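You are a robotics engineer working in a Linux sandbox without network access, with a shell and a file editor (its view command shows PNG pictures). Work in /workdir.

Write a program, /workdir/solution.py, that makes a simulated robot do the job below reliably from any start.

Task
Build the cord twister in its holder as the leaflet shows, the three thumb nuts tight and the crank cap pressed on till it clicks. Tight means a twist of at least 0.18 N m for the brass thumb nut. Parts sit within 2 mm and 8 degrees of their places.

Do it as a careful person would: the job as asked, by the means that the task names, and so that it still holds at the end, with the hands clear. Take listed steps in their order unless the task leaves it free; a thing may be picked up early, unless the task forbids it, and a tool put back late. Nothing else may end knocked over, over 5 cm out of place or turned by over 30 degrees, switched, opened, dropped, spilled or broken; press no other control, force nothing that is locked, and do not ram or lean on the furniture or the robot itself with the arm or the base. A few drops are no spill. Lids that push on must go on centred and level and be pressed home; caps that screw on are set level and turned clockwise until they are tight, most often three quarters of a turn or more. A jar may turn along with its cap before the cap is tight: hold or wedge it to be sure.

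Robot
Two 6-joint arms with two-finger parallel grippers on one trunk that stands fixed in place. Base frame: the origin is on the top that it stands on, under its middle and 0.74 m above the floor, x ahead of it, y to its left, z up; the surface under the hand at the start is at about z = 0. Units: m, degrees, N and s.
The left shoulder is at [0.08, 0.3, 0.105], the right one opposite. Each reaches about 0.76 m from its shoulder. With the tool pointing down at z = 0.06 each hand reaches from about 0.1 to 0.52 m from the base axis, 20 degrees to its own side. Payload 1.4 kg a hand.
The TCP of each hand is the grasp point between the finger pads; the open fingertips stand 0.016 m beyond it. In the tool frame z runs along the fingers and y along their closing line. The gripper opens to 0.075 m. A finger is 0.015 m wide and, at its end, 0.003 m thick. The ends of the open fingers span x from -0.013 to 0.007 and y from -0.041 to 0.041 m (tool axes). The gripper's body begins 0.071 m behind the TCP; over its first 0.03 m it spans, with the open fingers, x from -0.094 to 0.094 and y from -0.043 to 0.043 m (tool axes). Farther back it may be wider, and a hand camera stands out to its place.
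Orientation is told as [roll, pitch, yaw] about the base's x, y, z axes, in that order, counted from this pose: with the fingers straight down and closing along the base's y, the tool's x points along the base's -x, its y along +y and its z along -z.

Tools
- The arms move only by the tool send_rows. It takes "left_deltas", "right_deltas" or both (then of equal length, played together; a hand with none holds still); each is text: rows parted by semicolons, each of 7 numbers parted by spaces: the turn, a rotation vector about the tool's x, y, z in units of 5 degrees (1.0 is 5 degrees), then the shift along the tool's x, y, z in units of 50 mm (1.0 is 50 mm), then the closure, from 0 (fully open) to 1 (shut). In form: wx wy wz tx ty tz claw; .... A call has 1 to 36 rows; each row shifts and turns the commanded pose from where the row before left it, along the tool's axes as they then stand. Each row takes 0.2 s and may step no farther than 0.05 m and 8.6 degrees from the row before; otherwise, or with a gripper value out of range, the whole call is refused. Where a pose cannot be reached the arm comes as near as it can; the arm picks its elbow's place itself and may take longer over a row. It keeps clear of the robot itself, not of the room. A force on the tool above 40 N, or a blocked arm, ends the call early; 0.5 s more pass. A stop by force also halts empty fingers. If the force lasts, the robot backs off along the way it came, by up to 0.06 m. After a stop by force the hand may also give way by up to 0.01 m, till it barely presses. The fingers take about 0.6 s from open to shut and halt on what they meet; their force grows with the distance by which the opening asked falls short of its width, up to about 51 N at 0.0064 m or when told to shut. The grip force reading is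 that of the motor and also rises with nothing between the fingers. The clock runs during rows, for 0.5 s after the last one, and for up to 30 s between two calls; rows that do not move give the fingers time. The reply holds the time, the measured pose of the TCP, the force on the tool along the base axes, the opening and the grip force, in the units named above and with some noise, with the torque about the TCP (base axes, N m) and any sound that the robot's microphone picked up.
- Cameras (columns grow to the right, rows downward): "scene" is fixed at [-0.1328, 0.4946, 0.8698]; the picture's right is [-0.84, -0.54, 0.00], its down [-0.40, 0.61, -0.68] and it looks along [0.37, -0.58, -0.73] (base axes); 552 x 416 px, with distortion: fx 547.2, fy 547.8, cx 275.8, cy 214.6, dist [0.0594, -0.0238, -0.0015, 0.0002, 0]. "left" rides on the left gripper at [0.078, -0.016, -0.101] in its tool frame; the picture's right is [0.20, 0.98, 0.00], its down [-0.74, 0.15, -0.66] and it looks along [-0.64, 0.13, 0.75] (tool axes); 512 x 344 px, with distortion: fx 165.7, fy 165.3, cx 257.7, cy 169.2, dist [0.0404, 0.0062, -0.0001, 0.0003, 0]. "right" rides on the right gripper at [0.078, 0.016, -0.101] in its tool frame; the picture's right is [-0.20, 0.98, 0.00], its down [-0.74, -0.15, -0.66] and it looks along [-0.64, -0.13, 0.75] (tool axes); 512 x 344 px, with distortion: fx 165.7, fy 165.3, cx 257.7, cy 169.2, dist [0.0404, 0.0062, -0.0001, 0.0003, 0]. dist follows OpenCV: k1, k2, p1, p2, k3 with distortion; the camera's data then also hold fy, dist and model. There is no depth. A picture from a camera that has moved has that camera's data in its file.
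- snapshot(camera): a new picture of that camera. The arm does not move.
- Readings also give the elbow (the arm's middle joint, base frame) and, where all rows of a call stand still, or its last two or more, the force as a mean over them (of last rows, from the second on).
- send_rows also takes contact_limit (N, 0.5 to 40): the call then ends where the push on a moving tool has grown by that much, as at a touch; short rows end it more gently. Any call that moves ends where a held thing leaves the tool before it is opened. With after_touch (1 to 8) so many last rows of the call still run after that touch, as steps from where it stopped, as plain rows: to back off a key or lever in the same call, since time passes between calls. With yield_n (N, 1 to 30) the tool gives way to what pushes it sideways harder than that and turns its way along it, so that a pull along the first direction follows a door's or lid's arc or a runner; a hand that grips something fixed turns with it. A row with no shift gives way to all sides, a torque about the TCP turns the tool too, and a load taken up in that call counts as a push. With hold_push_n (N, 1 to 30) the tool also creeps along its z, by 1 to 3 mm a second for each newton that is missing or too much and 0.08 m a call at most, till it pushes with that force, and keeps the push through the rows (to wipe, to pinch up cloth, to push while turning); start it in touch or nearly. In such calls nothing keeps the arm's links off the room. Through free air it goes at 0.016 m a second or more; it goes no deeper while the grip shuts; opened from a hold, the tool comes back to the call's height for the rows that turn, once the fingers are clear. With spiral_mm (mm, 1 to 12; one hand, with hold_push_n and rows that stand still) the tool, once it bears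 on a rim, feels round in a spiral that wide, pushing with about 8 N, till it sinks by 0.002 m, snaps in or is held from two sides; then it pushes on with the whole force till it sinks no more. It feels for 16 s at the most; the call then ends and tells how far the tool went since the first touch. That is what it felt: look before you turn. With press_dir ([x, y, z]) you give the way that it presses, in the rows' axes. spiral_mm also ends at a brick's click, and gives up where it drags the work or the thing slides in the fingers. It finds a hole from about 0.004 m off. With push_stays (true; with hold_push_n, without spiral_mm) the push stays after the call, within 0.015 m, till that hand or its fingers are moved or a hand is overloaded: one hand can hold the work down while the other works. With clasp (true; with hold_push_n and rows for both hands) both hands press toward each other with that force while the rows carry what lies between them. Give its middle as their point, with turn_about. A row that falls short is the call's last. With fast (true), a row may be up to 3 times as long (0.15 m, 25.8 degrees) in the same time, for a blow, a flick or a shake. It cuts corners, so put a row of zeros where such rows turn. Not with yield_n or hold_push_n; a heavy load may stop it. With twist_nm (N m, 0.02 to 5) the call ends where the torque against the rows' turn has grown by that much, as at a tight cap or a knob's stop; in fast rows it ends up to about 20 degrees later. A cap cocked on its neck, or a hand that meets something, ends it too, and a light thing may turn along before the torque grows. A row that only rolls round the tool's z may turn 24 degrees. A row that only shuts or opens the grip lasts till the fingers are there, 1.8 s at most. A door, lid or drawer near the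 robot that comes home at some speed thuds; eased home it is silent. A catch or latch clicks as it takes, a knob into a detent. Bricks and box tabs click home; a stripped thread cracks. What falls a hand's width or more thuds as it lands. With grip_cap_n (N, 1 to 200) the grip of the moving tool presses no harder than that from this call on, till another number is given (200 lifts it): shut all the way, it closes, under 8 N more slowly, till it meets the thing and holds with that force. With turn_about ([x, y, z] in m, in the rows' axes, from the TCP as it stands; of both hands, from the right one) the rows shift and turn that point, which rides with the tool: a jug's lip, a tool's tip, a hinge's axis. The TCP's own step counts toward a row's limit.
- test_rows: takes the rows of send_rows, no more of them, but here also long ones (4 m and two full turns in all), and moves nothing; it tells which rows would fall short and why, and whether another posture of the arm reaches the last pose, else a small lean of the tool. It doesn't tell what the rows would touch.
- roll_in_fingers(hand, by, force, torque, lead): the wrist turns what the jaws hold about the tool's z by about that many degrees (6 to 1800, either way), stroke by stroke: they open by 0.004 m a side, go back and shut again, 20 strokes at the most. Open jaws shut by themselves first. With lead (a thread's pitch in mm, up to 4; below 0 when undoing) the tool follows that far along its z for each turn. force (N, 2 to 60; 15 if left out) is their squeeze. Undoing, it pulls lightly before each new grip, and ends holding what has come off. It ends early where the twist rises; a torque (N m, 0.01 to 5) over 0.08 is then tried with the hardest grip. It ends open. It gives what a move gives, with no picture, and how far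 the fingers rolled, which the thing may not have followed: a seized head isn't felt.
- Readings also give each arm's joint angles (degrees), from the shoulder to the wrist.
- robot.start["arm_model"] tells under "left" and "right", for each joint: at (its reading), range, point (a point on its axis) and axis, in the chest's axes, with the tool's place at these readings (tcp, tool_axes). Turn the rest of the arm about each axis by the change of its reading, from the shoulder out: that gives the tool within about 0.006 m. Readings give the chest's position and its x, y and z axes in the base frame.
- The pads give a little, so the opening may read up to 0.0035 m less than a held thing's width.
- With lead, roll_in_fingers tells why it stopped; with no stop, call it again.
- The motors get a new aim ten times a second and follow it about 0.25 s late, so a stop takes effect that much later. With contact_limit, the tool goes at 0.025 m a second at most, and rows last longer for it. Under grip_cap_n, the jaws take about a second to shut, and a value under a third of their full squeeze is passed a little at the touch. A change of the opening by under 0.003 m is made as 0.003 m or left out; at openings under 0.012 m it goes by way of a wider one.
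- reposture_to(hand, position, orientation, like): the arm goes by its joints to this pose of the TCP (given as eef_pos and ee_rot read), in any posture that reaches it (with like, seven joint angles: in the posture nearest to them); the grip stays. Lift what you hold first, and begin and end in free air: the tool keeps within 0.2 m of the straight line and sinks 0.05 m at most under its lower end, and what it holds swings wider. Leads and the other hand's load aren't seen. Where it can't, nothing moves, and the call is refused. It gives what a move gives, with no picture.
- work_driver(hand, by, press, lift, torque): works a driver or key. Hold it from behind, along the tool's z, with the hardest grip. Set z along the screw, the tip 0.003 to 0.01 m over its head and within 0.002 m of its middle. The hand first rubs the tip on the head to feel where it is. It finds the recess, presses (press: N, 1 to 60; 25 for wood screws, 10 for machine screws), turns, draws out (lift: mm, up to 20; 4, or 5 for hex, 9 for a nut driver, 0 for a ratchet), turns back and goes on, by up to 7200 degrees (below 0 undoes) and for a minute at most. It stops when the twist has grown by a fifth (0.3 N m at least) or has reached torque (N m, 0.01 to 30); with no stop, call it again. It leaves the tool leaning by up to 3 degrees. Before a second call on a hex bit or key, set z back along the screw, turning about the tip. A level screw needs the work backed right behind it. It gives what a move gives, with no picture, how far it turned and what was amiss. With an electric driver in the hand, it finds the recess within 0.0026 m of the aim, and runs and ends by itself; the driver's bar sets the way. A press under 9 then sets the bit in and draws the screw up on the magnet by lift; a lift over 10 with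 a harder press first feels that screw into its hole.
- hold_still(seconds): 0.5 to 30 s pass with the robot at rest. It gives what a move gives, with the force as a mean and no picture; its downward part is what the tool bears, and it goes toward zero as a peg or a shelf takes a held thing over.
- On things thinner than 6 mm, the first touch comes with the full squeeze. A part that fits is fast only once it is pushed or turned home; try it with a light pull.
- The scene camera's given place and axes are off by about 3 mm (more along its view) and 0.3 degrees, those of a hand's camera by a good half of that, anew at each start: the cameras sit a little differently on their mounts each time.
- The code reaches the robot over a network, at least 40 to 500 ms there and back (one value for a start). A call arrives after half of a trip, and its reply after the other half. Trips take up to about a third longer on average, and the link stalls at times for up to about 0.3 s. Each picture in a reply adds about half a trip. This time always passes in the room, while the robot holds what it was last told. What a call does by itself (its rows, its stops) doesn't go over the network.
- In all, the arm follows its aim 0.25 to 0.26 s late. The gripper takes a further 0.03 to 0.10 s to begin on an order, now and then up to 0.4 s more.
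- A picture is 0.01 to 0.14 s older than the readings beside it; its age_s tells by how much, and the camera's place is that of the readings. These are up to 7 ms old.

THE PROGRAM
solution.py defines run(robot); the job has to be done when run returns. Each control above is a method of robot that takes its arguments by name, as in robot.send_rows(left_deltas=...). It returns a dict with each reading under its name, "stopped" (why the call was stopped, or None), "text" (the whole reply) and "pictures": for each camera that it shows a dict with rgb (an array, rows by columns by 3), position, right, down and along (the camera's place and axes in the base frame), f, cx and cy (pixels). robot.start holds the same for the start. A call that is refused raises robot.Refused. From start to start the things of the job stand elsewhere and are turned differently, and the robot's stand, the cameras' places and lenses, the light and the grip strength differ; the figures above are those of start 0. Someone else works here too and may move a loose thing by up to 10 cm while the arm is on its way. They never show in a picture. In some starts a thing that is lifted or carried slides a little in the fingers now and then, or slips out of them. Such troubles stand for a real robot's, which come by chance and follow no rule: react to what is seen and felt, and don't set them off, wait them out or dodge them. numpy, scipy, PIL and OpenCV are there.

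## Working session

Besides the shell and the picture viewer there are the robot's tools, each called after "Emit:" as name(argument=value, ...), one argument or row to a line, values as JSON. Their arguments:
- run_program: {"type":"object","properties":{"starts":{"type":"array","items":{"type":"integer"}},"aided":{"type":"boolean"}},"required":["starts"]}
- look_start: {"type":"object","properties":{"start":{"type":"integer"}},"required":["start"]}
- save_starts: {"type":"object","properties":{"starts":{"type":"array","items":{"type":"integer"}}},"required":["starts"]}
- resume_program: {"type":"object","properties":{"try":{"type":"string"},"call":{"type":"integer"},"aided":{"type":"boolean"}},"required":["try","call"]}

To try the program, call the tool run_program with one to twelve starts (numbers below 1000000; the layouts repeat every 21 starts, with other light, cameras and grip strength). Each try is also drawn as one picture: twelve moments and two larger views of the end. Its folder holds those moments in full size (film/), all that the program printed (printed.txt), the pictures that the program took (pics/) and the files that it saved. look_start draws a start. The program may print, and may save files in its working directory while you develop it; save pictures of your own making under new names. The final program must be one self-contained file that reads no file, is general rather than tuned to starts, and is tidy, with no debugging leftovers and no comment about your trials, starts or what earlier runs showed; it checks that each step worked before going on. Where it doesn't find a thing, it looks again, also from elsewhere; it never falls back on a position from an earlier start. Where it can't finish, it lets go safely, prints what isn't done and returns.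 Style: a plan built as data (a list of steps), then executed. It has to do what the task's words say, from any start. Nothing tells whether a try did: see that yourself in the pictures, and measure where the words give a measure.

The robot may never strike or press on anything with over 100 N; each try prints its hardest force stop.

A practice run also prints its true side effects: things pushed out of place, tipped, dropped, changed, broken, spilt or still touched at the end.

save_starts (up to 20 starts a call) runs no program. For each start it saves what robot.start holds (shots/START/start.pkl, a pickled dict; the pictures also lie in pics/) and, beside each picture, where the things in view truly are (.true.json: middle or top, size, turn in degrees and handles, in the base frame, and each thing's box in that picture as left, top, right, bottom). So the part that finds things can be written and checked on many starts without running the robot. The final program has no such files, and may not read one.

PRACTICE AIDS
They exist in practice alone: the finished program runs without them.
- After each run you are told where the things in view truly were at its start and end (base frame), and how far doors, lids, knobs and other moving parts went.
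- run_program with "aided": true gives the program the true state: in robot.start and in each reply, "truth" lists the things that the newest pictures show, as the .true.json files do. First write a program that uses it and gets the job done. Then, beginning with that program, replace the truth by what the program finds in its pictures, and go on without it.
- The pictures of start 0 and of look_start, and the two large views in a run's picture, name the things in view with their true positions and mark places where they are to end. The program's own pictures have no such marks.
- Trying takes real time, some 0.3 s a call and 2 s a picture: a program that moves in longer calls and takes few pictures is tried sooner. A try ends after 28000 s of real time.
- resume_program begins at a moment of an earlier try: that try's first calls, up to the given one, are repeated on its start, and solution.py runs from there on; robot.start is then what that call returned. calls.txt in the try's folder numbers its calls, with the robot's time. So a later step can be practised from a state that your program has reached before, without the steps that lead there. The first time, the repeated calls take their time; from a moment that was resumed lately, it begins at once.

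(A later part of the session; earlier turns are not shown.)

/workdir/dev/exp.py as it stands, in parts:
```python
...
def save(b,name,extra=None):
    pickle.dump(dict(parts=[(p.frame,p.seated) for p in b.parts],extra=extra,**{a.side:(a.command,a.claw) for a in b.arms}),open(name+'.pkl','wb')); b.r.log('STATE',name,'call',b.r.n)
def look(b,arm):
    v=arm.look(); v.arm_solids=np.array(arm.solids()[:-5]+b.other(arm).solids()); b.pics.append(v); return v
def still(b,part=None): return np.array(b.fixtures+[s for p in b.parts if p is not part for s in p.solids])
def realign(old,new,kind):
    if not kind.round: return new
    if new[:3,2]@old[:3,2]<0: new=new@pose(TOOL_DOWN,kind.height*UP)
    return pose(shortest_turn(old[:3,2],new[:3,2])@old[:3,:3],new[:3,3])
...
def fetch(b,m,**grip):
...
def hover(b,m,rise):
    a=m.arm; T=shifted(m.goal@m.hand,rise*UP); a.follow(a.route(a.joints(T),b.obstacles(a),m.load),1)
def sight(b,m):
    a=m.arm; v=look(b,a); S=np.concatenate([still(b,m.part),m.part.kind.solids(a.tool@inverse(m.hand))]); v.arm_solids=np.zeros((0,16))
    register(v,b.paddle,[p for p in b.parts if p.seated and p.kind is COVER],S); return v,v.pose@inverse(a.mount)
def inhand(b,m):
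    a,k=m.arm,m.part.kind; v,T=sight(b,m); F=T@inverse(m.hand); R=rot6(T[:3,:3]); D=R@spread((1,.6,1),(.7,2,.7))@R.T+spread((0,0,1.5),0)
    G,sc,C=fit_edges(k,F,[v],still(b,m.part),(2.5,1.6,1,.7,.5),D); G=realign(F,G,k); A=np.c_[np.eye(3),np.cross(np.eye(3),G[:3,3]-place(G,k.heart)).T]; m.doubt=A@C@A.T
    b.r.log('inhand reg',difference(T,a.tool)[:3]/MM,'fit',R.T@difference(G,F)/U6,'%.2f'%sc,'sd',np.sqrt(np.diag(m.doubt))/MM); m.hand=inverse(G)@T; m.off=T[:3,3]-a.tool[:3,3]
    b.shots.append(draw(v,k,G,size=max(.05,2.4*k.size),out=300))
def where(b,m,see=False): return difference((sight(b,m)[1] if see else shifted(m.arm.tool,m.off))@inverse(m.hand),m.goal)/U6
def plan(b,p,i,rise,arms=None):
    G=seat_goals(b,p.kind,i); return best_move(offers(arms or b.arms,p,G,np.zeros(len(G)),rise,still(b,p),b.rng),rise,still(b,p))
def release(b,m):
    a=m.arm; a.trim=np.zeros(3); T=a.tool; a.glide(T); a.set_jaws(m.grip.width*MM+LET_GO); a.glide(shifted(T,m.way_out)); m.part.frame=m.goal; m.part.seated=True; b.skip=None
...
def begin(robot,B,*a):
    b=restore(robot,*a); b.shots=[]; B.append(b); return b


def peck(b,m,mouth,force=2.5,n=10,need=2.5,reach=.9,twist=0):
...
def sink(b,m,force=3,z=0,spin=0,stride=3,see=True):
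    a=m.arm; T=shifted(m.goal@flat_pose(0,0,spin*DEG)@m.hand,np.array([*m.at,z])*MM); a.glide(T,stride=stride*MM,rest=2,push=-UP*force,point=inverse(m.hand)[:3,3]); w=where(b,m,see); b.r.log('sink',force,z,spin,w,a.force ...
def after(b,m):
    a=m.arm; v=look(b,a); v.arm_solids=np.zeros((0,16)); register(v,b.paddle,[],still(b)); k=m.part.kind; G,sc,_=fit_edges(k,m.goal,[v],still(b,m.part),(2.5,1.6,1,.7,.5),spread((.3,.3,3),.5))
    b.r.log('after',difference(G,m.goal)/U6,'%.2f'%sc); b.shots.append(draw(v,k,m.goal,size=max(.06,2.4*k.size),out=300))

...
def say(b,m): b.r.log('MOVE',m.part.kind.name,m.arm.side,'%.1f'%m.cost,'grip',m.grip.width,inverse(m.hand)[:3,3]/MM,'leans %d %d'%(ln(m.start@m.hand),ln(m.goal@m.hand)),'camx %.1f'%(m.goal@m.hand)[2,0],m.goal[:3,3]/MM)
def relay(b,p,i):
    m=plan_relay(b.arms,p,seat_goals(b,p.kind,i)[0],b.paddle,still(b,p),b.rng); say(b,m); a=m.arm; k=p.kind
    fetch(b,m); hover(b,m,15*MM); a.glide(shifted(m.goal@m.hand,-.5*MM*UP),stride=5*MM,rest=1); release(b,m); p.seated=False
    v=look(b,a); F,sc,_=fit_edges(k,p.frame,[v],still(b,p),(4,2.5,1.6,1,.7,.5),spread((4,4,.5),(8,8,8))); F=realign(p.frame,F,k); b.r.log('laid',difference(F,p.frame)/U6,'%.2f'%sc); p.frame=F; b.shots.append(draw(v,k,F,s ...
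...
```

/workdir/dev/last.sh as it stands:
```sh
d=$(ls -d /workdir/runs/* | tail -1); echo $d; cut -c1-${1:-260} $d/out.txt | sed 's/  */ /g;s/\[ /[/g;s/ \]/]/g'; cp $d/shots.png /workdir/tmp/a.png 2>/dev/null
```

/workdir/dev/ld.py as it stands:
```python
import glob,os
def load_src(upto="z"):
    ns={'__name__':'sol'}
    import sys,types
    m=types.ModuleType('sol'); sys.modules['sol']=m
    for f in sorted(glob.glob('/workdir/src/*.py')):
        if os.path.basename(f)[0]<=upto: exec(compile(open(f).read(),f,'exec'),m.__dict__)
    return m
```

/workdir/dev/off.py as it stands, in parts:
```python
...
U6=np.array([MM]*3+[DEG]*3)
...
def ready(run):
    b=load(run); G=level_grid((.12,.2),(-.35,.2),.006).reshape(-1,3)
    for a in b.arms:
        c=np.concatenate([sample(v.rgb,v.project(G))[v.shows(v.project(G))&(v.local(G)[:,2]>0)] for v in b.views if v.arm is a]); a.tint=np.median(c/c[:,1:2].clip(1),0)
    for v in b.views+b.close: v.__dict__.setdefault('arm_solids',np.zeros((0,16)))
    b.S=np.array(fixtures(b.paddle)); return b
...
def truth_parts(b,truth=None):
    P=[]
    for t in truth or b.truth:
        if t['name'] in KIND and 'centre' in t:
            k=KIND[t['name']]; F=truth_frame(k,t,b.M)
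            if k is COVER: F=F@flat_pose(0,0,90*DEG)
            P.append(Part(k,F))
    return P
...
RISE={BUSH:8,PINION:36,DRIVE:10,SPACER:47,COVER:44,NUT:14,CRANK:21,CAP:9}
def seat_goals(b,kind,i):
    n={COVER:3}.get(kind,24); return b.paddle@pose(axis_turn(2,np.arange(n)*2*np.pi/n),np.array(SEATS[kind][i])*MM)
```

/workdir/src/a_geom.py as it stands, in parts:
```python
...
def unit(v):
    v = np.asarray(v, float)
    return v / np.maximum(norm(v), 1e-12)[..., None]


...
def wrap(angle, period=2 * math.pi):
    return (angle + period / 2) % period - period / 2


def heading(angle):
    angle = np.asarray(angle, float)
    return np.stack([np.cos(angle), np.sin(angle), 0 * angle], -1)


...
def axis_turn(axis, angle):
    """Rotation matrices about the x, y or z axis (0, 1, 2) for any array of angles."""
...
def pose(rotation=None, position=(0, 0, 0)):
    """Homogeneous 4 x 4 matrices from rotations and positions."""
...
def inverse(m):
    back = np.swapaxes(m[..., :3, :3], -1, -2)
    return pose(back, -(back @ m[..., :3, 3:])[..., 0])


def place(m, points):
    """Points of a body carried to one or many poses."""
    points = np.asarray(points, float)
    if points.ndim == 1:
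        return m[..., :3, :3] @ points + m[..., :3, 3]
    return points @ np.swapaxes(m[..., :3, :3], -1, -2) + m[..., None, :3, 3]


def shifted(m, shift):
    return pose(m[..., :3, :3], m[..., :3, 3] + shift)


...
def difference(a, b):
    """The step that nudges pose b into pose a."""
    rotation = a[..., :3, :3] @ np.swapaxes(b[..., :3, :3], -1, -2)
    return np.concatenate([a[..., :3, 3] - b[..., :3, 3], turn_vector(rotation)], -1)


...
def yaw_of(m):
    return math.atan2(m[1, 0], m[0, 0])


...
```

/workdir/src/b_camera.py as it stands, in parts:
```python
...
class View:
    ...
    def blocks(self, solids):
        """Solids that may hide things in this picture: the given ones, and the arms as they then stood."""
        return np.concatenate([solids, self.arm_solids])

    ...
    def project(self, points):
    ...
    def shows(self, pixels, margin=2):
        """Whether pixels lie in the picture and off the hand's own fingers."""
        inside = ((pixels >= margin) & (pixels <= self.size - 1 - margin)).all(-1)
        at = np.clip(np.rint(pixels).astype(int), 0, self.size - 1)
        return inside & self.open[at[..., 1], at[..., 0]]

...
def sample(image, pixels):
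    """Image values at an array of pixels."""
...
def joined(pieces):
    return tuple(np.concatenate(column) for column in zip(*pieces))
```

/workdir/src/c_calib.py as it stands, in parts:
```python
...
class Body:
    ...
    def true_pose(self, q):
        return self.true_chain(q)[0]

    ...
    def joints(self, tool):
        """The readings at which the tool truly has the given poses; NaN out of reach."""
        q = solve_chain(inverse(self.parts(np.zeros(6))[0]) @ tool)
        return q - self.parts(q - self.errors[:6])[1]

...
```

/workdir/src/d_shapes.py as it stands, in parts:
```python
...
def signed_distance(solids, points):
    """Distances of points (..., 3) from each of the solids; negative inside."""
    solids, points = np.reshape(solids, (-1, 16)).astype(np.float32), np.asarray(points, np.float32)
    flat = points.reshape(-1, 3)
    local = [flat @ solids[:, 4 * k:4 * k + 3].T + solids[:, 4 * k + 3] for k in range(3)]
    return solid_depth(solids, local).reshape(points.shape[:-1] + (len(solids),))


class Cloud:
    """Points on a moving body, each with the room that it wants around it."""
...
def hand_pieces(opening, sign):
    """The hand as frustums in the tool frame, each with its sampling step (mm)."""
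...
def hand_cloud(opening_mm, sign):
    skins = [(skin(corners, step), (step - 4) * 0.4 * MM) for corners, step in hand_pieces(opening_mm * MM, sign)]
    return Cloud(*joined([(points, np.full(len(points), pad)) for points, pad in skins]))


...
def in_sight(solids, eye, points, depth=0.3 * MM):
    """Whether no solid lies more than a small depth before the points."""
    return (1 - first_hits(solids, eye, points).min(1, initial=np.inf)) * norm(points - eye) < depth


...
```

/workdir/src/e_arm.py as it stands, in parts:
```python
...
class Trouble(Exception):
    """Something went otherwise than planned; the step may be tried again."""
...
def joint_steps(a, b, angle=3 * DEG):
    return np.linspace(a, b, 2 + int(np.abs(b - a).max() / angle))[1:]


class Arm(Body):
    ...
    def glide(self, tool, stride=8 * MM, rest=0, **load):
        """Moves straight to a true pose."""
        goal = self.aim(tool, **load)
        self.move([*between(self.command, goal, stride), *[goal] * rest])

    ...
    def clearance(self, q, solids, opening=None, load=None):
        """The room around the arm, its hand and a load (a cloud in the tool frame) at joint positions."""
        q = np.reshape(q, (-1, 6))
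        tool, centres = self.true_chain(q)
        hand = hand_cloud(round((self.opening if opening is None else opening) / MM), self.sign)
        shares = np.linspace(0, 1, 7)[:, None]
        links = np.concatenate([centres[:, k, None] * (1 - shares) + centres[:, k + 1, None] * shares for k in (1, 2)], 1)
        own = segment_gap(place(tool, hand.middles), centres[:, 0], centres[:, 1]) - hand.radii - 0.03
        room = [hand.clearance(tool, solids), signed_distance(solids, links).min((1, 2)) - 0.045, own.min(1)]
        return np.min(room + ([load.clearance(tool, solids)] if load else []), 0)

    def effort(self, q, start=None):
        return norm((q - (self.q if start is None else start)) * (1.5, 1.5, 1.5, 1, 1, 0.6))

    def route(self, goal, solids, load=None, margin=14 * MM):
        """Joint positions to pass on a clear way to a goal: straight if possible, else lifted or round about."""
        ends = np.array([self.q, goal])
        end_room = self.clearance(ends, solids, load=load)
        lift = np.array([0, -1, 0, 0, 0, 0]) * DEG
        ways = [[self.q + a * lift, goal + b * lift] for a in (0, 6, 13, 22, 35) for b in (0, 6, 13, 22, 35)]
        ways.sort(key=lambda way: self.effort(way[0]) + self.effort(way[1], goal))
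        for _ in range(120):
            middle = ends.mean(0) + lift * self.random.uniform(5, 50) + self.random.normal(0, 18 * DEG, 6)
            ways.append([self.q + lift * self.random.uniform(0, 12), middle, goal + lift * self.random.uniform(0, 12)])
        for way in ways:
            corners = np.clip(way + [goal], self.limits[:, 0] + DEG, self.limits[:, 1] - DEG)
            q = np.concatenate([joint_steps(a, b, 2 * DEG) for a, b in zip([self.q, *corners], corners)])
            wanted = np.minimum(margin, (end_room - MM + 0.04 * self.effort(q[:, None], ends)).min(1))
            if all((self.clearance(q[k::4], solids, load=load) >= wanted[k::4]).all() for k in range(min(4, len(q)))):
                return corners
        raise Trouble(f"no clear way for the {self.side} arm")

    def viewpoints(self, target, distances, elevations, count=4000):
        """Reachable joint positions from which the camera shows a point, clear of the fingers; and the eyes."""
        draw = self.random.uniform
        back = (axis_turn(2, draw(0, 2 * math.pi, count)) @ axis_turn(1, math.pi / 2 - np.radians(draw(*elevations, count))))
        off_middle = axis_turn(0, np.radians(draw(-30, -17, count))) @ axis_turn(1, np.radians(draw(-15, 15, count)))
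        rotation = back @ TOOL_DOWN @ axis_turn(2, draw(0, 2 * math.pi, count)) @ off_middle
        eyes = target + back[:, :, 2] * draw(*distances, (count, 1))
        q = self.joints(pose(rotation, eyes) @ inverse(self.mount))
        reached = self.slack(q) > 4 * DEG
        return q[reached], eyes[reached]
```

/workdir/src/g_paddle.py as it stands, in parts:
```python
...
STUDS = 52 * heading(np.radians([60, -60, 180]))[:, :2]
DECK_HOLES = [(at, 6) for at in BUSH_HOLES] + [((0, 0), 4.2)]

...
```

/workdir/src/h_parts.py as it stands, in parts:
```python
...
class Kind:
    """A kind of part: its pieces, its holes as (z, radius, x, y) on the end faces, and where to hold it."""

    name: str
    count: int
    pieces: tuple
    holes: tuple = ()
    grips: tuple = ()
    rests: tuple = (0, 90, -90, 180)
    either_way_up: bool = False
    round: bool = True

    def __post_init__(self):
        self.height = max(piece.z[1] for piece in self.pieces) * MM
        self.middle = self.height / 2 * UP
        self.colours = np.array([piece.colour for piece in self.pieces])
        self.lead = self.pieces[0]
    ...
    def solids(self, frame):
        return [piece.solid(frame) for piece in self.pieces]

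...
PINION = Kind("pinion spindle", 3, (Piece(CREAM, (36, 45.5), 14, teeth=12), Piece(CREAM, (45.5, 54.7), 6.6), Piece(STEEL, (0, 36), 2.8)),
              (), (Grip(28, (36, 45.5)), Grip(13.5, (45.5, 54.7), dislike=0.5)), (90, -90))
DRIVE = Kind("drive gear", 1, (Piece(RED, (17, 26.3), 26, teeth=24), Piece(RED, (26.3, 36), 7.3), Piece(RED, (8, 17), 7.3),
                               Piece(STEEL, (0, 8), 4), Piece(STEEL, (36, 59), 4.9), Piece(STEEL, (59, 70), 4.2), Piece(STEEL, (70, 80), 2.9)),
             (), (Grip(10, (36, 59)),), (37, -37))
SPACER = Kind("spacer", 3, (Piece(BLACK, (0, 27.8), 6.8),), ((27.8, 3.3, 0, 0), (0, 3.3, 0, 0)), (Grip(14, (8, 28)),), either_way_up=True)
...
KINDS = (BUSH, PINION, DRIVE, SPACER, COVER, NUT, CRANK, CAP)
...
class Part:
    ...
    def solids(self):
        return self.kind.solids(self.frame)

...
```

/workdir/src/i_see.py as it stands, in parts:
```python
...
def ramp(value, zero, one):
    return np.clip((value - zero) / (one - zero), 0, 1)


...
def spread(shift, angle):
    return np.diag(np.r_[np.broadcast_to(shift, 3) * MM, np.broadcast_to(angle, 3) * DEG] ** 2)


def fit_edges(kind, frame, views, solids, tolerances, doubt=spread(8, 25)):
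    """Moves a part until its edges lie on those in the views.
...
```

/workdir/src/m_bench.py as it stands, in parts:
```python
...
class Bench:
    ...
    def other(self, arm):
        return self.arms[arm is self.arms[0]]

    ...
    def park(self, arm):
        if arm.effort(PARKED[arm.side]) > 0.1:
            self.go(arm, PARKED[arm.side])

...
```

```bash
cd /workdir; cp src/k_plan.py dev/k_plan_old.txt; cat > src/k_plan.py <<'E'


# ---------------------------------------------------------------- choosing a grasp

APPROACH = 35 * MM
LET_GO = 6 * MM
SPARE_OPENINGS = np.array([14, 8, 5]) * MM


@dataclass
class Move:
    """How one arm takes a part and where it brings it. The ways are offsets from the tool's poses."""

    arm: Arm
    part: Part
    grip: Grip
    hand: np.ndarray
    cost: float
    start: np.ndarray
    opening: float
    way_in: np.ndarray
    way_up: np.ndarray
    goal: np.ndarray
    way_out: np.ndarray

    @property
    def load(self):
        return Cloud(place(inverse(self.hand), self.part.kind.points))


def spins(count):
    return pose(axis_turn(2, np.arange(count) * 2 * math.pi / count))


@functools.lru_cache(maxsize=None)
def pinches(kind):
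    """Ways to pinch a kind of part: the tool in its frame, the grips, and costs. Round parts are pinched along their y."""
    found = []
    for grip in kind.grips:
        leans = np.arange(-180, 180, 7.5) if kind.round else np.arange(-45, 46, 15)
        heights = np.linspace(*grip.z, 3 + int(np.ptp(grip.z) / 16))
        lean, height, depth = (column.ravel() for column in np.meshgrid(np.radians(leans), heights, (5, 9, 12, 14)))
        rotations = axis_turn(1, lean) @ TOOL_DOWN
        hands = pose(rotations, (height[:, None] * UP - rotations[..., 2] * depth[:, None]) * MM)
        x, _, z = np.moveaxis(place(inverse(hands), np.linspace(*grip.z, 40)[:, None] * UP * MM), -1, 0) / MM
        contact = ((z < 15) & (z > -8) & (x < 5.5) & (x > -5 - (16 - z) / 3)).mean(1) * np.ptp(grip.z)
        costs = grip.dislike + 0.3 * ramp(contact, 14, 7) + 3 * ramp(contact, 6, 3) ** 2
        for spin in spins(1 if kind.round else 2 if grip.flat else 18):
            spun = shifted(spin @ hands, grip.x * MM * EX)
            good = (contact > 3) & (hand_cloud(round(grip.width + 3), 1).clearance(spun, kind.solids(WORLD)) > 0.9 * MM)
            found.append((spun[good], np.full(good.sum(), grip), costs[good]))
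    return joined(found)


def like_frames(kind, frame, count=24):
    """All frames in which a part would look as it does in this one."""
    if not kind.round:
        return frame[None]
    axis = frame[:3, 2]
    level = unit(np.cross(UP, axis) + 1e-6 * unit(np.cross(axis, frame[:3, 0])))
    frames = pose(np.stack([np.cross(level, axis), level, axis], 1), frame[:3, 3]) @ spins(count)
    return np.concatenate([frames, frames @ pose(TOOL_DOWN, kind.height * UP)]) if kind.either_way_up else frames


def tightness(room):
    """The cost of passing something closely."""
    return np.where(room > 0.6 * MM, 4 * ramp(room, 3.5 * MM, 0.6 * MM) ** 2 + 0.5 * ramp(room, 8 * MM, 0), np.inf)


def awkwardness(arm, tools):
    """The cost of tool poses for an arm: leaning, stretching, nearing the joints' limits, and a flat line of sight."""
    q = arm.joints(tools)
    slack = arm.slack(q)
    cost = (1.5 * ramp(slack, 9 * DEG, 2 * DEG) ** 2 + ramp(q[..., 2], 65 * DEG, 25 * DEG) + 0.2 * ramp(np.abs(q[..., 4]), 0, 60 * DEG)
            + 0.6 * (1 + tools[..., 2, 2]) + 2 * ramp(tools[..., 2, :3] @ arm.told_mount[:3, 3], 85 * MM, 10 * MM))
    return np.where(slack > 2 * DEG, cost, np.inf)


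def clearest_way(arm, tool, ways, solids, opening, load=None):
    """Of straight ways from a tool pose, the one of least cost, and that cost."""
    shares = np.array([0.15, 0.3, 0.5, 0.75, 1])[:, None]
    q = arm.joints(shifted(tool, np.array(ways)[:, None] * shares))
    room = arm.clearance(np.nan_to_num(q), solids, opening).reshape(len(ways), -1)
    costs = tightness(room.min(1)) + 2 * ramp(room[:, -1], 12 * MM, 0) + np.where(arm.slack(q).min(1) > DEG, 0, np.inf)
    if load:
        room = load.clearance(shifted(tool, np.array([0 * UP, *ways])[:, None] * shares), solids).reshape(-1, len(shares))
        costs += 3 * ramp(room[1:].min(1), min(room[0, 0], 0), min(room[0, 0], 0) - 3 * MM) + ramp(room[1:, -1], 8 * MM, 0)
    return ways[costs.argmin()], costs.min()


class Holds:
    """The costs for an arm of each pinch at each of some frames: to take a part there or, given a rise, to bring it there.

    The costs start as lower bounds. Only the promising ones are checked, first for room, then for ways in and out.
    """

    def __init__(self, arm, kind, frames, solids, rise=None):
        self.arm, self.kind, self.frames, self.solids, self.rise = arm, kind, frames, solids, rise
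        self.hands, self.grips, costs = pinches(kind)
        tilts = frames[:, 2] @ self.hands
        corners = np.concatenate([corners.reshape(-1, 3) for corners, _ in hand_pieces(0.02, arm.sign)])
        self.over_table = tightness((tilts[..., :3] @ corners.T).min(-1) + tilts[..., 3])
        pinch, frame = np.nonzero((tilts[..., 2] < -0.3) & (self.over_table < np.inf))
        tools = frames[frame] @ self.hands[pinch]
        own = awkwardness(arm, tools)
        own = own / 2 + costs[pinch] if rise is None else np.maximum(own, awkwardness(arm, shifted(tools, rise * UP)))
        self.costs = np.full(tilts.shape[:2], np.inf)
        self.costs[pinch, frame] = own + self.over_table[pinch, frame]
        self.openings, self.ways = np.zeros(self.costs.shape), {}

    def check_room(self, pinch, frame):
        q = self.arm.joints(self.frames[frame] @ self.hands[pinch])
        openings = self.grips[pinch[0]].width * MM + (SPARE_OPENINGS if self.rise is None else np.array([LET_GO]))
        costs = np.array([tightness(self.arm.clearance(q, self.solids, opening)) + extra for opening, extra in zip(openings, (0, 0.6, 2))])
        self.costs[pinch, frame] += costs.min(0) - self.over_table[pinch, frame]
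        self.openings[pinch, frame] = openings[costs.argmin(0)]

    def check_ways(self, pinch, frame):
        arm, tool, width = self.arm, self.frames[frame] @ self.hands[pinch], self.grips[pinch].width * MM
        backs = [APPROACH * unit(share * UP - (1 - share) * tool[:3, 2]) for share in (0, 0.5, 1)]
        with_part = np.concatenate([self.solids, self.kind.solids(self.frames[frame])])
        empty, first = clearest_way(arm, tool, backs + [0.6 * way for way in backs], with_part, self.openings[pinch, frame])
        if self.rise is None:
            load = Cloud(place(inverse(self.hands[pinch]), self.kind.points))
            laden, second = clearest_way(arm, tool, [0.7 * way for way in backs[::-1]], self.solids, width, load)
        else:
            laden, second = clearest_way(arm, tool, [self.rise * UP], self.solids, width)
        self.ways[pinch, frame] = empty, laden
        self.costs[pinch, frame] += (first + second) / 2 - 0.5

    def best(self, other):
        """The best pinch and frame together with the holds at the move's other end; None if that took more checking."""
        total = self.costs + other.costs.min(1, keepdims=True)
        best = np.unravel_index(total.argmin(), total.shape)
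        if best in self.ways or total[best] == np.inf:
            return best
        if self.openings[best]:
            self.check_ways(*best)
        else:
            total[(self.openings > 0) | (self.grips != self.grips[best[0]])[:, None]] = np.inf
            self.check_room(*np.unravel_index(np.argsort(total, None, "stable")[:min(64, np.isfinite(total).sum())], total.shape))
        return None


def least_cost(take, bring):
    return (take.costs.min(1) + bring.costs.min(1)).min()


def best_move(part, takes, brings, limit=np.inf):
    """The cheapest move, given each arm's holds at both ends; None if there is none under the limit."""
    for _ in range(300):
        take, bring = min(zip(takes, brings), key=lambda ends: least_cost(*ends))
        if least_cost(take, bring) >= limit:
            return None
        first = take.best(bring)
        last = first and bring.best(take)
        if last and first[0] == last[0]:
            return Move(take.arm, part, take.grips[first[0]], take.hands[first[0]], least_cost(take, bring), take.frames[first[1]],
                        take.openings[first], *take.ways[first], bring.frames[last[1]], bring.ways[last][0])
    return None


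def resting_places(kind, paddle, solids, random, count=260):
    """Frames in which a part could be put down: on free table or, if small, on the rack's high step."""
    turns = axis_turn(2, random.uniform(0, 2 * math.pi, count)) @ axis_turn(1, np.radians(random.choice(kind.rests, count)))
    spots = random.uniform((-0.22, -0.28, 0), (-0.13, 0.32, 0), (count, 3))
    if kind.size < 0.02:
        spots[::3] = random.choice(RACK_SPOTS, len(spots[::3])) * MM
    spots = place(paddle, spots)
    frames = pose(turns, spots - turns @ kind.middle)
    frames[:, 2, 3] += spots[:, 2] - place(frames, kind.points)[..., 2].min(1)
    around = signed_distance(solids, place(frames, kind.middle))
    around[signed_distance(solids, spots - MM * UP) < 0] = np.inf
    return frames[around.min(1) > kind.size + 12 * MM]


def plan_move(arms, part, goals, rise, paddle, solids, random):
    """The next move that takes a part towards one of its goal frames, and whether it ends there.

    Where no single grasp serves well, the part is first put down elsewhere, turned so that the next grasp does.
    """
    kind = part.kind
    takes = [Holds(arm, kind, like_frames(kind, part.frame), solids) for arm in arms]
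    seats = [Holds(arm, kind, goals, solids, rise) for arm in arms]
    best = best_move(part, takes, seats)
    direct, limit = True, best.cost - 2.5 if best else np.inf
    if limit < 1.5:
        return best, direct
    stops = [[[Holds(arm, kind, like_frames(kind, frame, 8 if abs(frame[2, 2]) > 0.9 else 2), solids, height) for arm in arms]
              for height in (15 * MM, None)] for frame in resting_places(kind, paddle, solids, random)]

    def onward(stop):
        return min(min(map(least_cost, stop[1], seats)), 9 + 2 * min(np.sort(holds.costs.min(1))[:60].clip(0, 5).mean() for holds in stop[1]))

    for _ in range(min(25, len(stops))):
        bounds = [min(map(least_cost, takes, stop[0])) + onward(stop) for stop in stops]
        if min(bounds) >= limit - 0.3:
            break
        stop = stops.pop(np.argmin(bounds))
        move = best_move(part, takes, stop[0], limit - onward(stop))
        if move:
            best_move(part, stop[1], seats, limit - move.cost)
            if move.cost + onward(stop) < limit:
                best, direct, limit = move, False, move.cost + onward(stop)
    return best, direct
E
python - <<'E'
s=open('/workdir/src/g_paddle.py').read()
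s=s.replace("DECK_HOLES =","RACK_SPOTS = np.array([(15, 167, 44), (15, 222, 44)])\nDECK_HOLES =")
open('/workdir/src/g_paddle.py','w').write(s)
s=open('/workdir/src/h_parts.py').read()
s=s.replace("(0, 90, -90, 180)","(0, 90, 90, 90)").replace("(90, -90))","(90,))").replace("(37, -37))","(37,))")
open('/workdir/src/h_parts.py','w').write(s)
E
cat > tmp/p1.py <<'E'
import sys;sys.path.insert(0,'dev')
from off import *
ln=lambda T:np.degrees(np.arccos(-T[2,2])); tl=lambda F:np.degrees(np.arccos(np.clip(F[2,2],-1,1)))
for run in sys.argv[1:]:
    b=ready('runs/'+run); P=truth_parts(b); rng=np.random.default_rng(0); o=[]; t0=time.process_time()
    for kind in KINDS:
        for i,p in enumerate([p for p in P if p.kind is kind][:3]):
            S=np.array(list(b.S)+[s for q in P if q is not p for s in q.solids]); G=seat_goals(b,kind,i); rise=(RISE[kind]+10)*MM; w=kind.name.split()[-1][:3]+'%d:'%tl(p.frame)
            for hop in range(4):
                m,direct=plan_move(b.arms,p,G,rise,b.paddle,S,rng)
                if direct or not m: break
                w+='[%s%.1f>%d%s]'%(m.arm.side[0],m.cost,tl(m.goal),'R'*(m.goal[2,3]>.04)); p.frame=m.goal
            if hop or not m or m.cost>2.5: o.append(w+('%s%.1f(%d,%d)'%(m.arm.side[0],m.cost,ln(m.start@m.hand),ln(m.goal@m.hand)) if m else 'NONE@%s'%(place(inverse(b.paddle),p.heart)/MM).round().astype(int)))
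            p.frame=G[0]
    print(run,'y%.2f'%b.paddle[1,3],'%.0fs'%(time.process_time()-t0),*o,flush=True)
E
cat > dev/pall.sh <<'E'
export OMP_NUM_THREADS=1 OPENBLAS_NUM_THREADS=1; cd /workdir; (python tmp/p1.py 008_start2 008_start3 008_start9 008_start10 008_start11 008_start12 008_start13 > tmp/o1.txt 2>&1 &  python tmp/p1.py 007_start0 007_start1 007_start4 007_start6 007_start7 008_start14 > tmp/o2.txt 2>&1; wait); cat tmp/o1.txt tmp/o2.txt
E
sh dev/pall.sh
```

```text
Traceback (most recent call last):
  File "/workdir/tmp/p1.py", line 12, in <module>
    w+='[%s%.1f>%d%s]'%(m.arm.side[0],m.cost,tl(m.goal),'R'*(m.goal[2,3]>.04)); p.frame=m.goal
                                                        ~~~^^~~~~~~~~~~~~~~~~
TypeError: can't multiply sequence by non-int of type 'numpy.bool'
Traceback (most recent call last):
  File "/workdir/tmp/p1.py", line 12, in <module>
    w+='[%s%.1f>%d%s]'%(m.arm.side[0],m.cost,tl(m.goal),'R'*(m.goal[2,3]>.04)); p.frame=m.goal
                                                        ~~~^^~~~~~~~~~~~~~~~~
TypeError: can't multiply sequence by non-int of type 'numpy.bool'
```

```bash
cd /workdir; sed -i "s/'R'\*(m.goal\[2,3\]>.04)/'R'*int(m.goal[2,3]>.04)/" tmp/p1.py; sh dev/pall.sh
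```

```text
008_start2 y-0.06 15s bus0:r2.5(7,7) spi90:[r-0.3>90]l1.4(30,59) spi90:[r-0.2>90]r0.8(30,59)
008_start3 y-0.25 35s bus70:[l1.0>0R]r0.9(0,0) spi90:[r-0.6>90]r1.9(37,52) spa90:[r-0.0>90R]l3.7(22,67) cra0:[l9.0>0]r-0.0(14,14)
008_start9 y-0.05 19s spi90:[l0.9>90]l2.2(30,59) spi73:[l5.4>90]r0.8(30,59) cap180:NONE@[  15 -105    7]
008_start10 y-0.15 36s spi90:r4.4(33,59) nut0:r4.4(37,37) nut43:[l1.5>0R]r-0.4(0,0) cap180:NONE@[ -55 -317    7]
008_start11 y-0.05 68s bus0:[l-0.1>0R]l0.9(0,0) spi90:[r-0.5>90]l1.4(30,59) spa0:NONE@[-36   1  24] nut0:NONE@[-17  46  18]
008_start12 y-0.11 35s bus0:r3.2(14,14) spi90:NONE@[ 55 241  18] spi90:[l3.4>90]r0.8(30,59) spa90:r3.2(22,67) nut0:l4.6(45,45) nut0:NONE@[ 10 -40  18]
008_start13 y-0.10 55s spi90:[l-0.6>90]l2.5(37,52) spi73:[l0.4>90]r0.8(30,59) spa0:NONE@[-84  30  24] nut50:NONE@[-126 -266   12] nut0:r4.0(14,14)
007_start0 y-0.15 24s bus0:[l-0.5>0R]r0.9(0,0) bus0:[l1.1>0R]r0.9(0,0) cap89:r4.0(21,67)
007_start1 y-0.06 40s bus0:l3.0(7,7) bus0:r3.1(7,7) spi90:[r-0.1>90]l1.4(30,59) spa90:[r2.6>90]r3.2(22,67) nut0:NONE@[ 7 80 18] nut180:[l3.8>90R]r1.0(30,59) cra0:l2.9(14,14)
007_start4 y-0.16 39s bus0:r3.4(14,14) bus0:[l-0.5>0R]r0.8(0,0) spi90:[l-0.2>90]r1.1(45,45) spa90:r2.9(22,67) spa0:NONE@[-217 -213   14] nut0:NONE@[-34  46  18] cra10:r5.5(7,14)
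007_start6 y-0.05 61s bus0:l10.9(22,22) spi90:[r-0.0>90]l1.6(30,59) spi90:[l-0.4>90]r0.8(30,59) spa0:NONE@[-13 -38  24] cap0:NONE@[-15  40  17]
007_start7 y-0.06 68s spi90:[l-0.4>90]l1.6(30,59) spi90:[l3.1>90]r0.8(30,59) spa90:[l0.2>90R]r4.3(22,67) spa90:[r3.3>90]r4.0(30,59) nut0:l3.8(29,29) nut0:l3.9(45,45)
008_start14 y-0.06 22s bus0:[l-0.3>0]r0.9(0,0) spi96:[l-0.1>90]l1.6(30,59) spi90:[l-0.6>90]r1.0(45,45)
```

```bash
cd /workdir; python - <<'E'
s=open('src/e_arm.py').read()
i=s.index('    def route('); j=s.index('    def viewpoints')
s=s[:i]+'''    def route(self, goal, solids, load=None, margin=14 * MM):
        """Joint positions to pass on a clear way to a goal: straight if possible, else lifted or round about."""
        ends = np.array([self.q, goal])
        end_room = self.clearance(ends, solids, load=load)

        def clear(q):
            wanted = np.minimum(margin, (end_room - MM + 0.04 * self.effort(q[:, None], ends)).min(1))
            return self.clearance(q, solids, load=load) >= wanted

        lift = np.array([0, -1, 0, 0, 0, 0]) * DEG
        raised = self.joints(shifted(self.true_pose(ends)[:, None], np.array([[20], [45], [80]]) * MM * UP))
        stops = np.concatenate([*raised, *(ends[:, None] + np.array([[6], [13], [22], [35]]) * lift)])
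        for count in (0, 60, 200):
            draw = self.random.uniform(0, 1, (2, count, 1))
            stops = np.r_[stops, ends[0] + (ends[1] - ends[0]) * draw[0] + 45 * lift * draw[1] + self.random.normal(0, 16 * DEG, (count, 6))]
            stops = stops[self.slack(stops) > DEG]
            stops = np.r_[ends, stops[clear(stops)]]
            costs, known = self.effort(stops[:, None], stops) ** (1 + count / 300) + 0.1, set()
            for _ in range(60 + count):
                before, way = sparse.csgraph.dijkstra(costs, indices=1, return_predecessors=True)[1], [0]
                while before[way[-1]] >= 0:
                    way.append(before[way[-1]])
                for a, b in set(zip(way, way[1:])) - known:
                    q = joint_steps(stops[a], stops[b], 2 * DEG)
                    if not all(clear(q[k::3]).all() for k in range(min(3, len(q)))):
                        costs[a, b] = costs[b, a] = 0
                        break
                    known.add((a, b))
                else:
                    if len(way) > 1:
                        return stops[way[1:]]
                    break
            stops = stops[2:]
        raise Trouble(f"no clear way for the {self.side} arm")

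'''+s[j:]
s=s.replace("- hand.radii - 0.03\n","- hand.radii - 0.03\n        own = np.where(own > 0, own + 12 * MM, own)\n")
s=s.replace("signed_distance(solids, links).min((1, 2)) - 0.045, own.min(1)]","signed_distance(solids, links).min((1, 2), initial=1) - 0.045, own.min(1, initial=1)]")
open('src/e_arm.py','w').write(s)
s=open('src/k_plan.py').read()
s=s.replace("def resting_places(kind, paddle, solids, random, count=260):","def resting_places(part, paddle, solids, random, count=260):")
s=s.replace("    turns = axis_turn(2, random.uniform(0, 2 * math.pi, count)) @ axis_turn(1, np.radians(random.choice(kind.rests, count)))\n","    kind = part.kind\n    tilts = kind.rests + (180,) * int(part.frame[2, 2] < -0.7 and 0 in kind.rests)\n    turns = axis_turn(2, random.uniform(0, 2 * math.pi, count)) @ axis_turn(1, np.radians(random.choice(tilts, count)))\n")
s=s.replace("resting_places(kind, paddle, solids, random)]","resting_places(part, paddle, solids, random)]")
open('src/k_plan.py','w').write(s)
s=open('dev/exp.py').read()
i=s.index('def plan(b'); j=s.index('def release')
s=s[:i]+s[j:]
i=s.index('def relay(b')
s=s[:i]+'''def relay(b,m):
    a=m.arm; p=m.part; k=p.kind
    fetch(b,m); hover(b,m,15*MM); a.glide(shifted(m.goal@m.hand,-.5*MM*UP),stride=5*MM,rest=1); release(b,m); p.seated=False
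    v=look(b,a); F,sc,_=fit_edges(k,p.frame,[v],still(b,p),(4,2.5,1.6,1,.7,.5),spread((4,4,.5),(3,3,8))); F=realign(p.frame,F,k); b.r.log('laid',difference(F,p.frame)/U6,'%.2f'%sc); p.frame=F; b.shots.append(draw(v,k,F,size=max(.05,2.4*k.size),out=300))
def ready_move(b,p,i,rise,arms=None,G=None):
    for _ in range(4):
        m,direct=plan_move(arms or b.arms,p,seat_goals(b,p.kind,i) if G is None else G,rise,b.paddle,still(b,p),b.rng); say(b,m)
        if direct: return m
        relay(b,m)
def of(b,k): return [p for p in b.parts if p.kind is k]
'''
open('dev/exp.py','w').write(s)
E
cat > solution.py <<'E'
import sys;sys.path.insert(0,'/workdir/dev')
from exp import *
@main
def run(robot,B):
    b=begin(robot,B,'008_start2','014_start2/s1.pkl'); log=b.r.log
    for i,j in enumerate((2,1,0)):
        p=of(b,PINION)[j]; m=ready_move(b,p,i,46*MM); a=m.arm
        fetch(b,m); hover(b,m,46*MM); inhand(b,m)
        if peck(b,m,36,n=14):
            for f,z in ((2,0),): sink(b,m,f,z)
        else: break
        release(b,m); after(b,m)
    b.park(a); save(b,'s2')
    m=ready_move(b,of(b,DRIVE)[0],0,35*MM); a=m.arm
    fetch(b,m); hover(b,m,35*MM); inhand(b,m); save(b,'s2b',(a.side,m.hand,m.goal,m.way_out,m.off,m.doubt))
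    if peck(b,m,9,n=3): sink(b,m,2,0)
    for s in (3,6,9,12,15): 
        m.at=np.zeros(2); sink(b,m,2,5,s)
    b.shots.append(draw(b.pics[-1],DRIVE,m.goal,size=.13,out=300))
E
```

```text
(no output)
```

Emit:
resume_program(
  try="014_start2",
  call=148,
)

```text
start 2: the program ran to its end; ended at 401 s after 105 calls; force stops 0; side effects: tw gear is still touched; picture: runs/016_start2/film.png
truly, at the start (base frame, m): brass bush middle [0.32, 0.146, 0.012], turned -113.0 degrees; pinion spindle middle [0.448, 0.11, 0.018], turned 29.0 degrees; spacer middle [0.476, -0.025, 0.014], turned -23.0 degrees; brass bush middle [0.199, 0.054, 0.008], turned -68.0 degrees; pinion spindle middle [0.152, 0.237, 0.014], turned -67.0 degrees; spacer middle [0.313, -0.284, 0.022], turned 8.0 degrees; brass bush middle [0.099, 0.155, 0.008], turned 28.0 degrees; pinion spindle middle [0.187, 0.14, 0.01], turned -103.0 degrees; spacer middle [0.176, -0.072, 0.014], turned -165.0 degrees; drive gear middle [0.506, 0.25, 0.04], turned -95.0 degrees; gear cover middle [0.443, -0.25, 0.018], turned -90.0 degrees; twister crank middle [0.504, -0.114, 0.02], turned 99.0 degrees; brass thumb nut middle [0.121, -0.048, 0.007], turned -10.0 degrees; brass thumb nut middle [0.172, -0.198, 0.007], turned -43.0 degrees; brass thumb nut middle [0.307, -0.161, 0.009], turned 93.0 degrees; crank cap middle [0.329, -0.235, 0.015], turned 168.0 degrees
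truly, at the end (base frame, m): pinion spindle middle [0.329, -0.087, 0.059], turned 167.0 degrees; spacer middle [0.476, -0.025, 0.014], turned -23.0 degrees; pinion spindle middle [0.329, -0.024, 0.059], turned 60.0 degrees; spacer middle [0.313, -0.284, 0.022], turned 8.0 degrees; pinion spindle middle [0.383, -0.056, 0.059], turned -13.0 degrees; spacer middle [0.176, -0.072, 0.014], turned -165.0 degrees; drive gear middle [0.343, -0.057, 0.1], turned -121.0 degrees; gear cover middle [0.443, -0.25, 0.018], turned -90.0 degrees; twister crank middle [0.504, -0.114, 0.02], turned 99.0 degrees; brass thumb nut middle [0.121, -0.048, 0.007], turned -10.0 degrees; brass thumb nut middle [0.172, -0.198, 0.007], turned -43.0 degrees; brass thumb nut middle [0.307, -0.161, 0.009], turned 93.0 degrees; crank cap middle [0.329, -0.235, 0.015], turned 168.0 degrees; twister paddle middle [0.317, -0.055, 0.078], turned -90.0 degrees; spindle board middle [0.374, 0.13, 0.022], turned -89.0 degrees; cover board middle [0.371, -0.25, 0.01], turned -90.0 degrees
```

```bash
cd /workdir; sh dev/last.sh
```

```text
/workdir/runs/016_start2
 0 0.0 MOVE pinion spindle left 1.0 grip 13.5 [-47.37 -0. 39.35] leans 18 59 camx 0.9 [373.91 -58.51 31.5]
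 2 259.9 refit pinion spindle [0.04 1.43 -0.75 0.58 0.94 0.91] 0.45
 8 265.9 grip [-0.26 0.59 -0.75 0.04 0.14 0.01] open 12.2 54.1 after [0.01 0.56 -0.74 0.04 0.14 0.11]
 11 271.3 inhand reg [0.77 0.16 -0.44] fit [-0.01 -0. 0. -0. 0. -0.] 0.01 sd [1.22 1.57 1.8]
 13 272.5 hover [-1.69 -1.73 2.43 0.15 -0.34 -0.18]
 15 275.1 peck 0 [-0.14 -0.18 0.] [-0.74 1.08 -10.75 1.51 -0.76 -0.77] [0.5 -0.1 0.4]
 17 278.7 sink 2 0 0 [-1.2 -0.21 3.01 -0.12 -0.45 -0.24] [-0.8 -0.5 3.4] -0.04
 21 282.8 after [0.09 -0.15 0.74 -0.09 -0.02 0.] 0.28
 21 282.8 MOVE pinion spindle right -0.2 grip 28 [-40.4 -0. 19.32] leans 16 7 camx -0.1 [192.71 143.83 13.87]
 24 296.1 refit pinion spindle [-1.2 -0.5 -0.21 -0.09 0.26 0.6] 0.40
 30 302.4 grip [0.94 0.83 0.53 0.19 -0.31 -0.13] open 25.5 54.1 after [0.04 0.7 0.63 0.13 -0.13 -0.14]
 37 311.1 laid [-2.82 0.36 -2.32 -2.69 1.17 -0.61] 0.50
 37 311.1 MOVE pinion spindle right 0.7 grip 28 [-39.4 -0. 34.75] leans 27 59 camx 0.9 [322.22 -23.64 31.5]
 39 312.9 refit pinion spindle [-1.42 0.3 -0.07 -0.05 0.07 0.88] 0.50
 45 319.4 grip [-0.41 -0.09 -1.24 0.03 0.01 -0.34] open 26.0 53.9 after [-0.47 -1.11 -3.61 0.03 0.02 -0.14]
 48 324.8 inhand reg [-1.78 1.17 -1.35] fit [0.88 0.2 0.91 -0.04 0.99 -0.07] 0.28 sd [0.69 0.56 1.28]
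 50 326.0 hover [-1.09 0.74 -0.52 0.39 -0.02 0.05]
 52 328.6 peck 0 [0.16 0.1 -0.05] [-0.54 -0.46 -6.15 0.52 1.19 -0.58] [0.4 -0.9 0.8]
 54 332.1 sink 2 0 0 [0.1 -0.38 1.22 0.9 0.55 -0.49] [0.4 -1.4 2.8] -0.02
 58 336.0 after [-0.13 -0.07 -1.13 -0. 0.1 -0.] 0.45
 58 336.0 MOVE pinion spindle right 1.9 grip 13.5 [-47.37 -0. 39.35] leans 33 59 camx 0.9 [317.87 -85.85 31.5]
 60 340.5 refit pinion spindle [0.53 0.56 -1.04 -1.28 -0.6 -0.6] 0.44
 64 344.9 grip [0.15 0.16 -0.55 0.25 0.31 0.15] open 12.2 54.1 after [0.96 0.1 -0.84 0.04 0.27 0.2]
 67 353.9 inhand reg [-0.71 -0.92 -1.46] fit [-1.43 0. -0.19 -0. -0.27 -0.] 0.36 sd [0.81 1.62 1.43]
 69 355.1 hover [0.73 -1.49 0.93 -0.56 -0.07 -0.48]
 71 357.7 peck 0 [0.1 0.4 -0.01] [-1.19 -2.55 -8.03 -1.58 1.13 -0.74] [-1. 1.1 0.7]
 73 361.3 sink 2 0 0 [-0.86 -1.47 0.42 -0.69 -0.14 -0.13] [0.3 0. 4.5] -0.01
 77 365.4 after [-0.2 -0.02 0.2 -0.01 -0.02 -0.] 0.42
 78 369.9 STATE s2 call 78
 78 369.9 MOVE drive gear left 0.0 grip 10 [-16.71 -0. 52.34] leans 22 22 camx 0.4 [338. -56. 51.]
 80 373.8 refit drive gear [0.25 -0.27 0. 0.17 -0.16 0.] 0.52
 84 378.2 grip [-0.17 -0.09 0.04 0.06 -0.2 -0.19] open 8.7 53.8 after [-0.37 0.01 0.03 0.07 -0.2 -0.09]
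 87 382.7 inhand reg [1.3 1.43 0.05] fit [-1.72 0.04 -0.38 -0. -0.71 -0.] 0.29 sd [0.49 0.66 1.34]
 87 382.7 STATE s2b call 87
 89 384.3 hover [1.6 2.8 -3.57 0.75 -0.43 -0.02]
 91 386.9 peck 0 [0.08 0.04 -0.] [-0.37 0.88 -0.81 0.72 -0.31 0.08] [2.2 -0.7 3.5]
 93 390.2 peck 1 [0.17 -0.2 -0.63] [-0.58 -1.39 0.9 0.31 -0.31 0.04] [1.2 0.5 3.5]
 95 393.6 peck 2 [0.22 0.05 -0.48] [-1.27 -1.13 0.9 0.39 -0.22 -0.16] [6.5 -3.8 4.7]
 97 395.0 sink 2 5 3 [-2.37 -0.66 9.64 -0.1 0.09 2.4] [1.8 -0.9 3.2] -0.03
 99 396.4 sink 2 5 6 [-3.25 0.08 9.42 -0.1 0.39 5.55] [1.6 -0.1 3.5] -0.01
 101 397.8 sink 2 5 9 [-4.4 0.5 9.3 -0.09 0.93 8.54] [1.7 -0.2 2.8] -0.05
 103 399.1 sink 2 5 12 [-4.71 0.33 9.25 -0.16 1.05 11.37] [1. -0.6 3.4] -0.02
 105 400.5 sink 2 5 15 [-5.19 0.1 9.1 -0.32 1.18 14.21] [1.8 -0.6 4.4] -0.05
```

View /workdir/tmp/a.png

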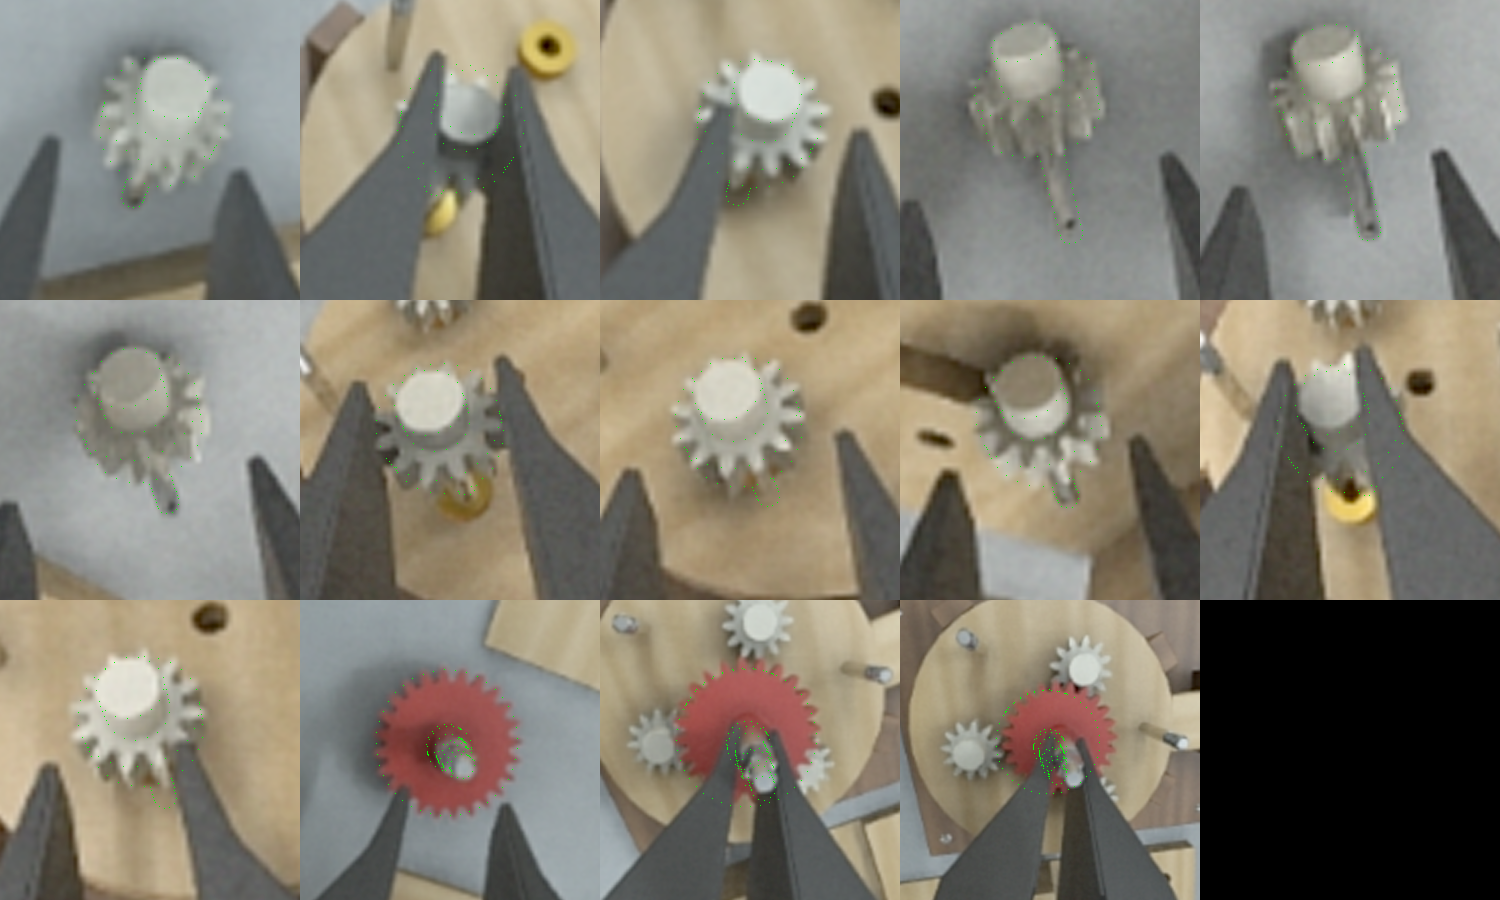

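```bash
cd /workdir; cat >> src/i_see.py <<'E'


def tooth_phase(kind, frame, views, solids):
    """The angle of one of a gear's teeth in its frame, and how clearly the teeth were seen."""
    gear, angles = kind.lead, np.arange(0, 2 * math.pi, 2 * math.pi / kind.lead.teeth / 12)
    total = 0
    for view in views:
        for inset in (1.0, 1.8, 2.6):
            points = place(frame, (heading(angles) * (gear.radius - inset) + gear.z[1] * UP) * MM)
            pixels = view.project(points)
            seen = (view.shows(pixels) & in_sight(np.r_[view.blocks(solids), kind.solids(frame)], view.eye, points, MM)).reshape(-1, 12).all(1)
            red, green, blue = np.log(sample(view.rgb, pixels) + 8).T
            waves = ((red - green if gear.colour == RED else 2 * blue - red) * np.exp(1j * gear.teeth * angles)).reshape(-1, 12).sum(1)
            total += (waves / (np.abs(waves) + 0.1))[seen].sum()
    return np.angle(total) / gear.teeth, abs(total) / (3 * gear.teeth * len(views))
E
cat >> dev/exp.py <<'E'
def resume_move(b,p):
    side,hand,goal,way_out,off,doubt=b.extra; a=[a for a in b.arms if a.side==side][0]; b.skip=p
    m=Move(a,p,p.kind.grips[0],hand,0,None,0,None,None,goal,way_out); m.off=off; m.doubt=doubt; return m
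def keep(b,m,name): save(b,name,(m.arm.side,m.hand,m.goal,m.way_out,m.off,m.doubt))
def phases(b,v,m=None):
    o=[]
    for p in of(b,PINION):
        ph,c=tooth_phase(PINION,b.paddle@pose(position=place(inverse(b.paddle),p.frame[:3,3])),[v],np.array(list(b.S)+(DRIVE.solids(v.pose@inverse(m.arm.mount)@inverse(m.hand)) if m else []))); o.append('%.1f(%.2f)'%(ph/DEG,c))
    if m:
        F=v.pose@inverse(m.arm.mount)@inverse(m.hand); ph,c=tooth_phase(DRIVE,F,[v],b.S); o.append('drive %.1f(%.2f)'%(wrap(ph+yaw_of(F)-yaw_of(b.paddle),15*DEG)/DEG,c))
    b.r.log('phases',*o)
E
cat > solution.py <<'E'
import sys;sys.path.insert(0,'/workdir/dev')
from exp import *
@main
def run(robot,B):
    b=begin(robot,B,'008_start2','016_start2/s2b.pkl'); log=b.r.log
    m=resume_move(b,of(b,DRIVE)[0]); a=m.arm; m.at=np.zeros(2); a.trim=-m.off; inhand(b,m); phases(b,b.pics[-1],m)
    for k in range(3):
        w=sink(b,m,0,13); a.trim=a.trim+.7*([0,0,13]-w[:3])*MM
    phases(b,b.pics[-1],m)
    for s in (0,3,6,9,12,15,18,21,24,27,30,25,20,15,10,5,0,-5,-10,-15):
        w=sink(b,m,1.5,8,s); phases(b,b.pics[-1],m); a.trim=a.trim-.5*w[:3]*(1,1,0)*MM
        if s%10==0: b.shots.append(draw(b.pics[-1],DRIVE,m.goal,size=.11,out=300))
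E
```

```text
(no output)
```

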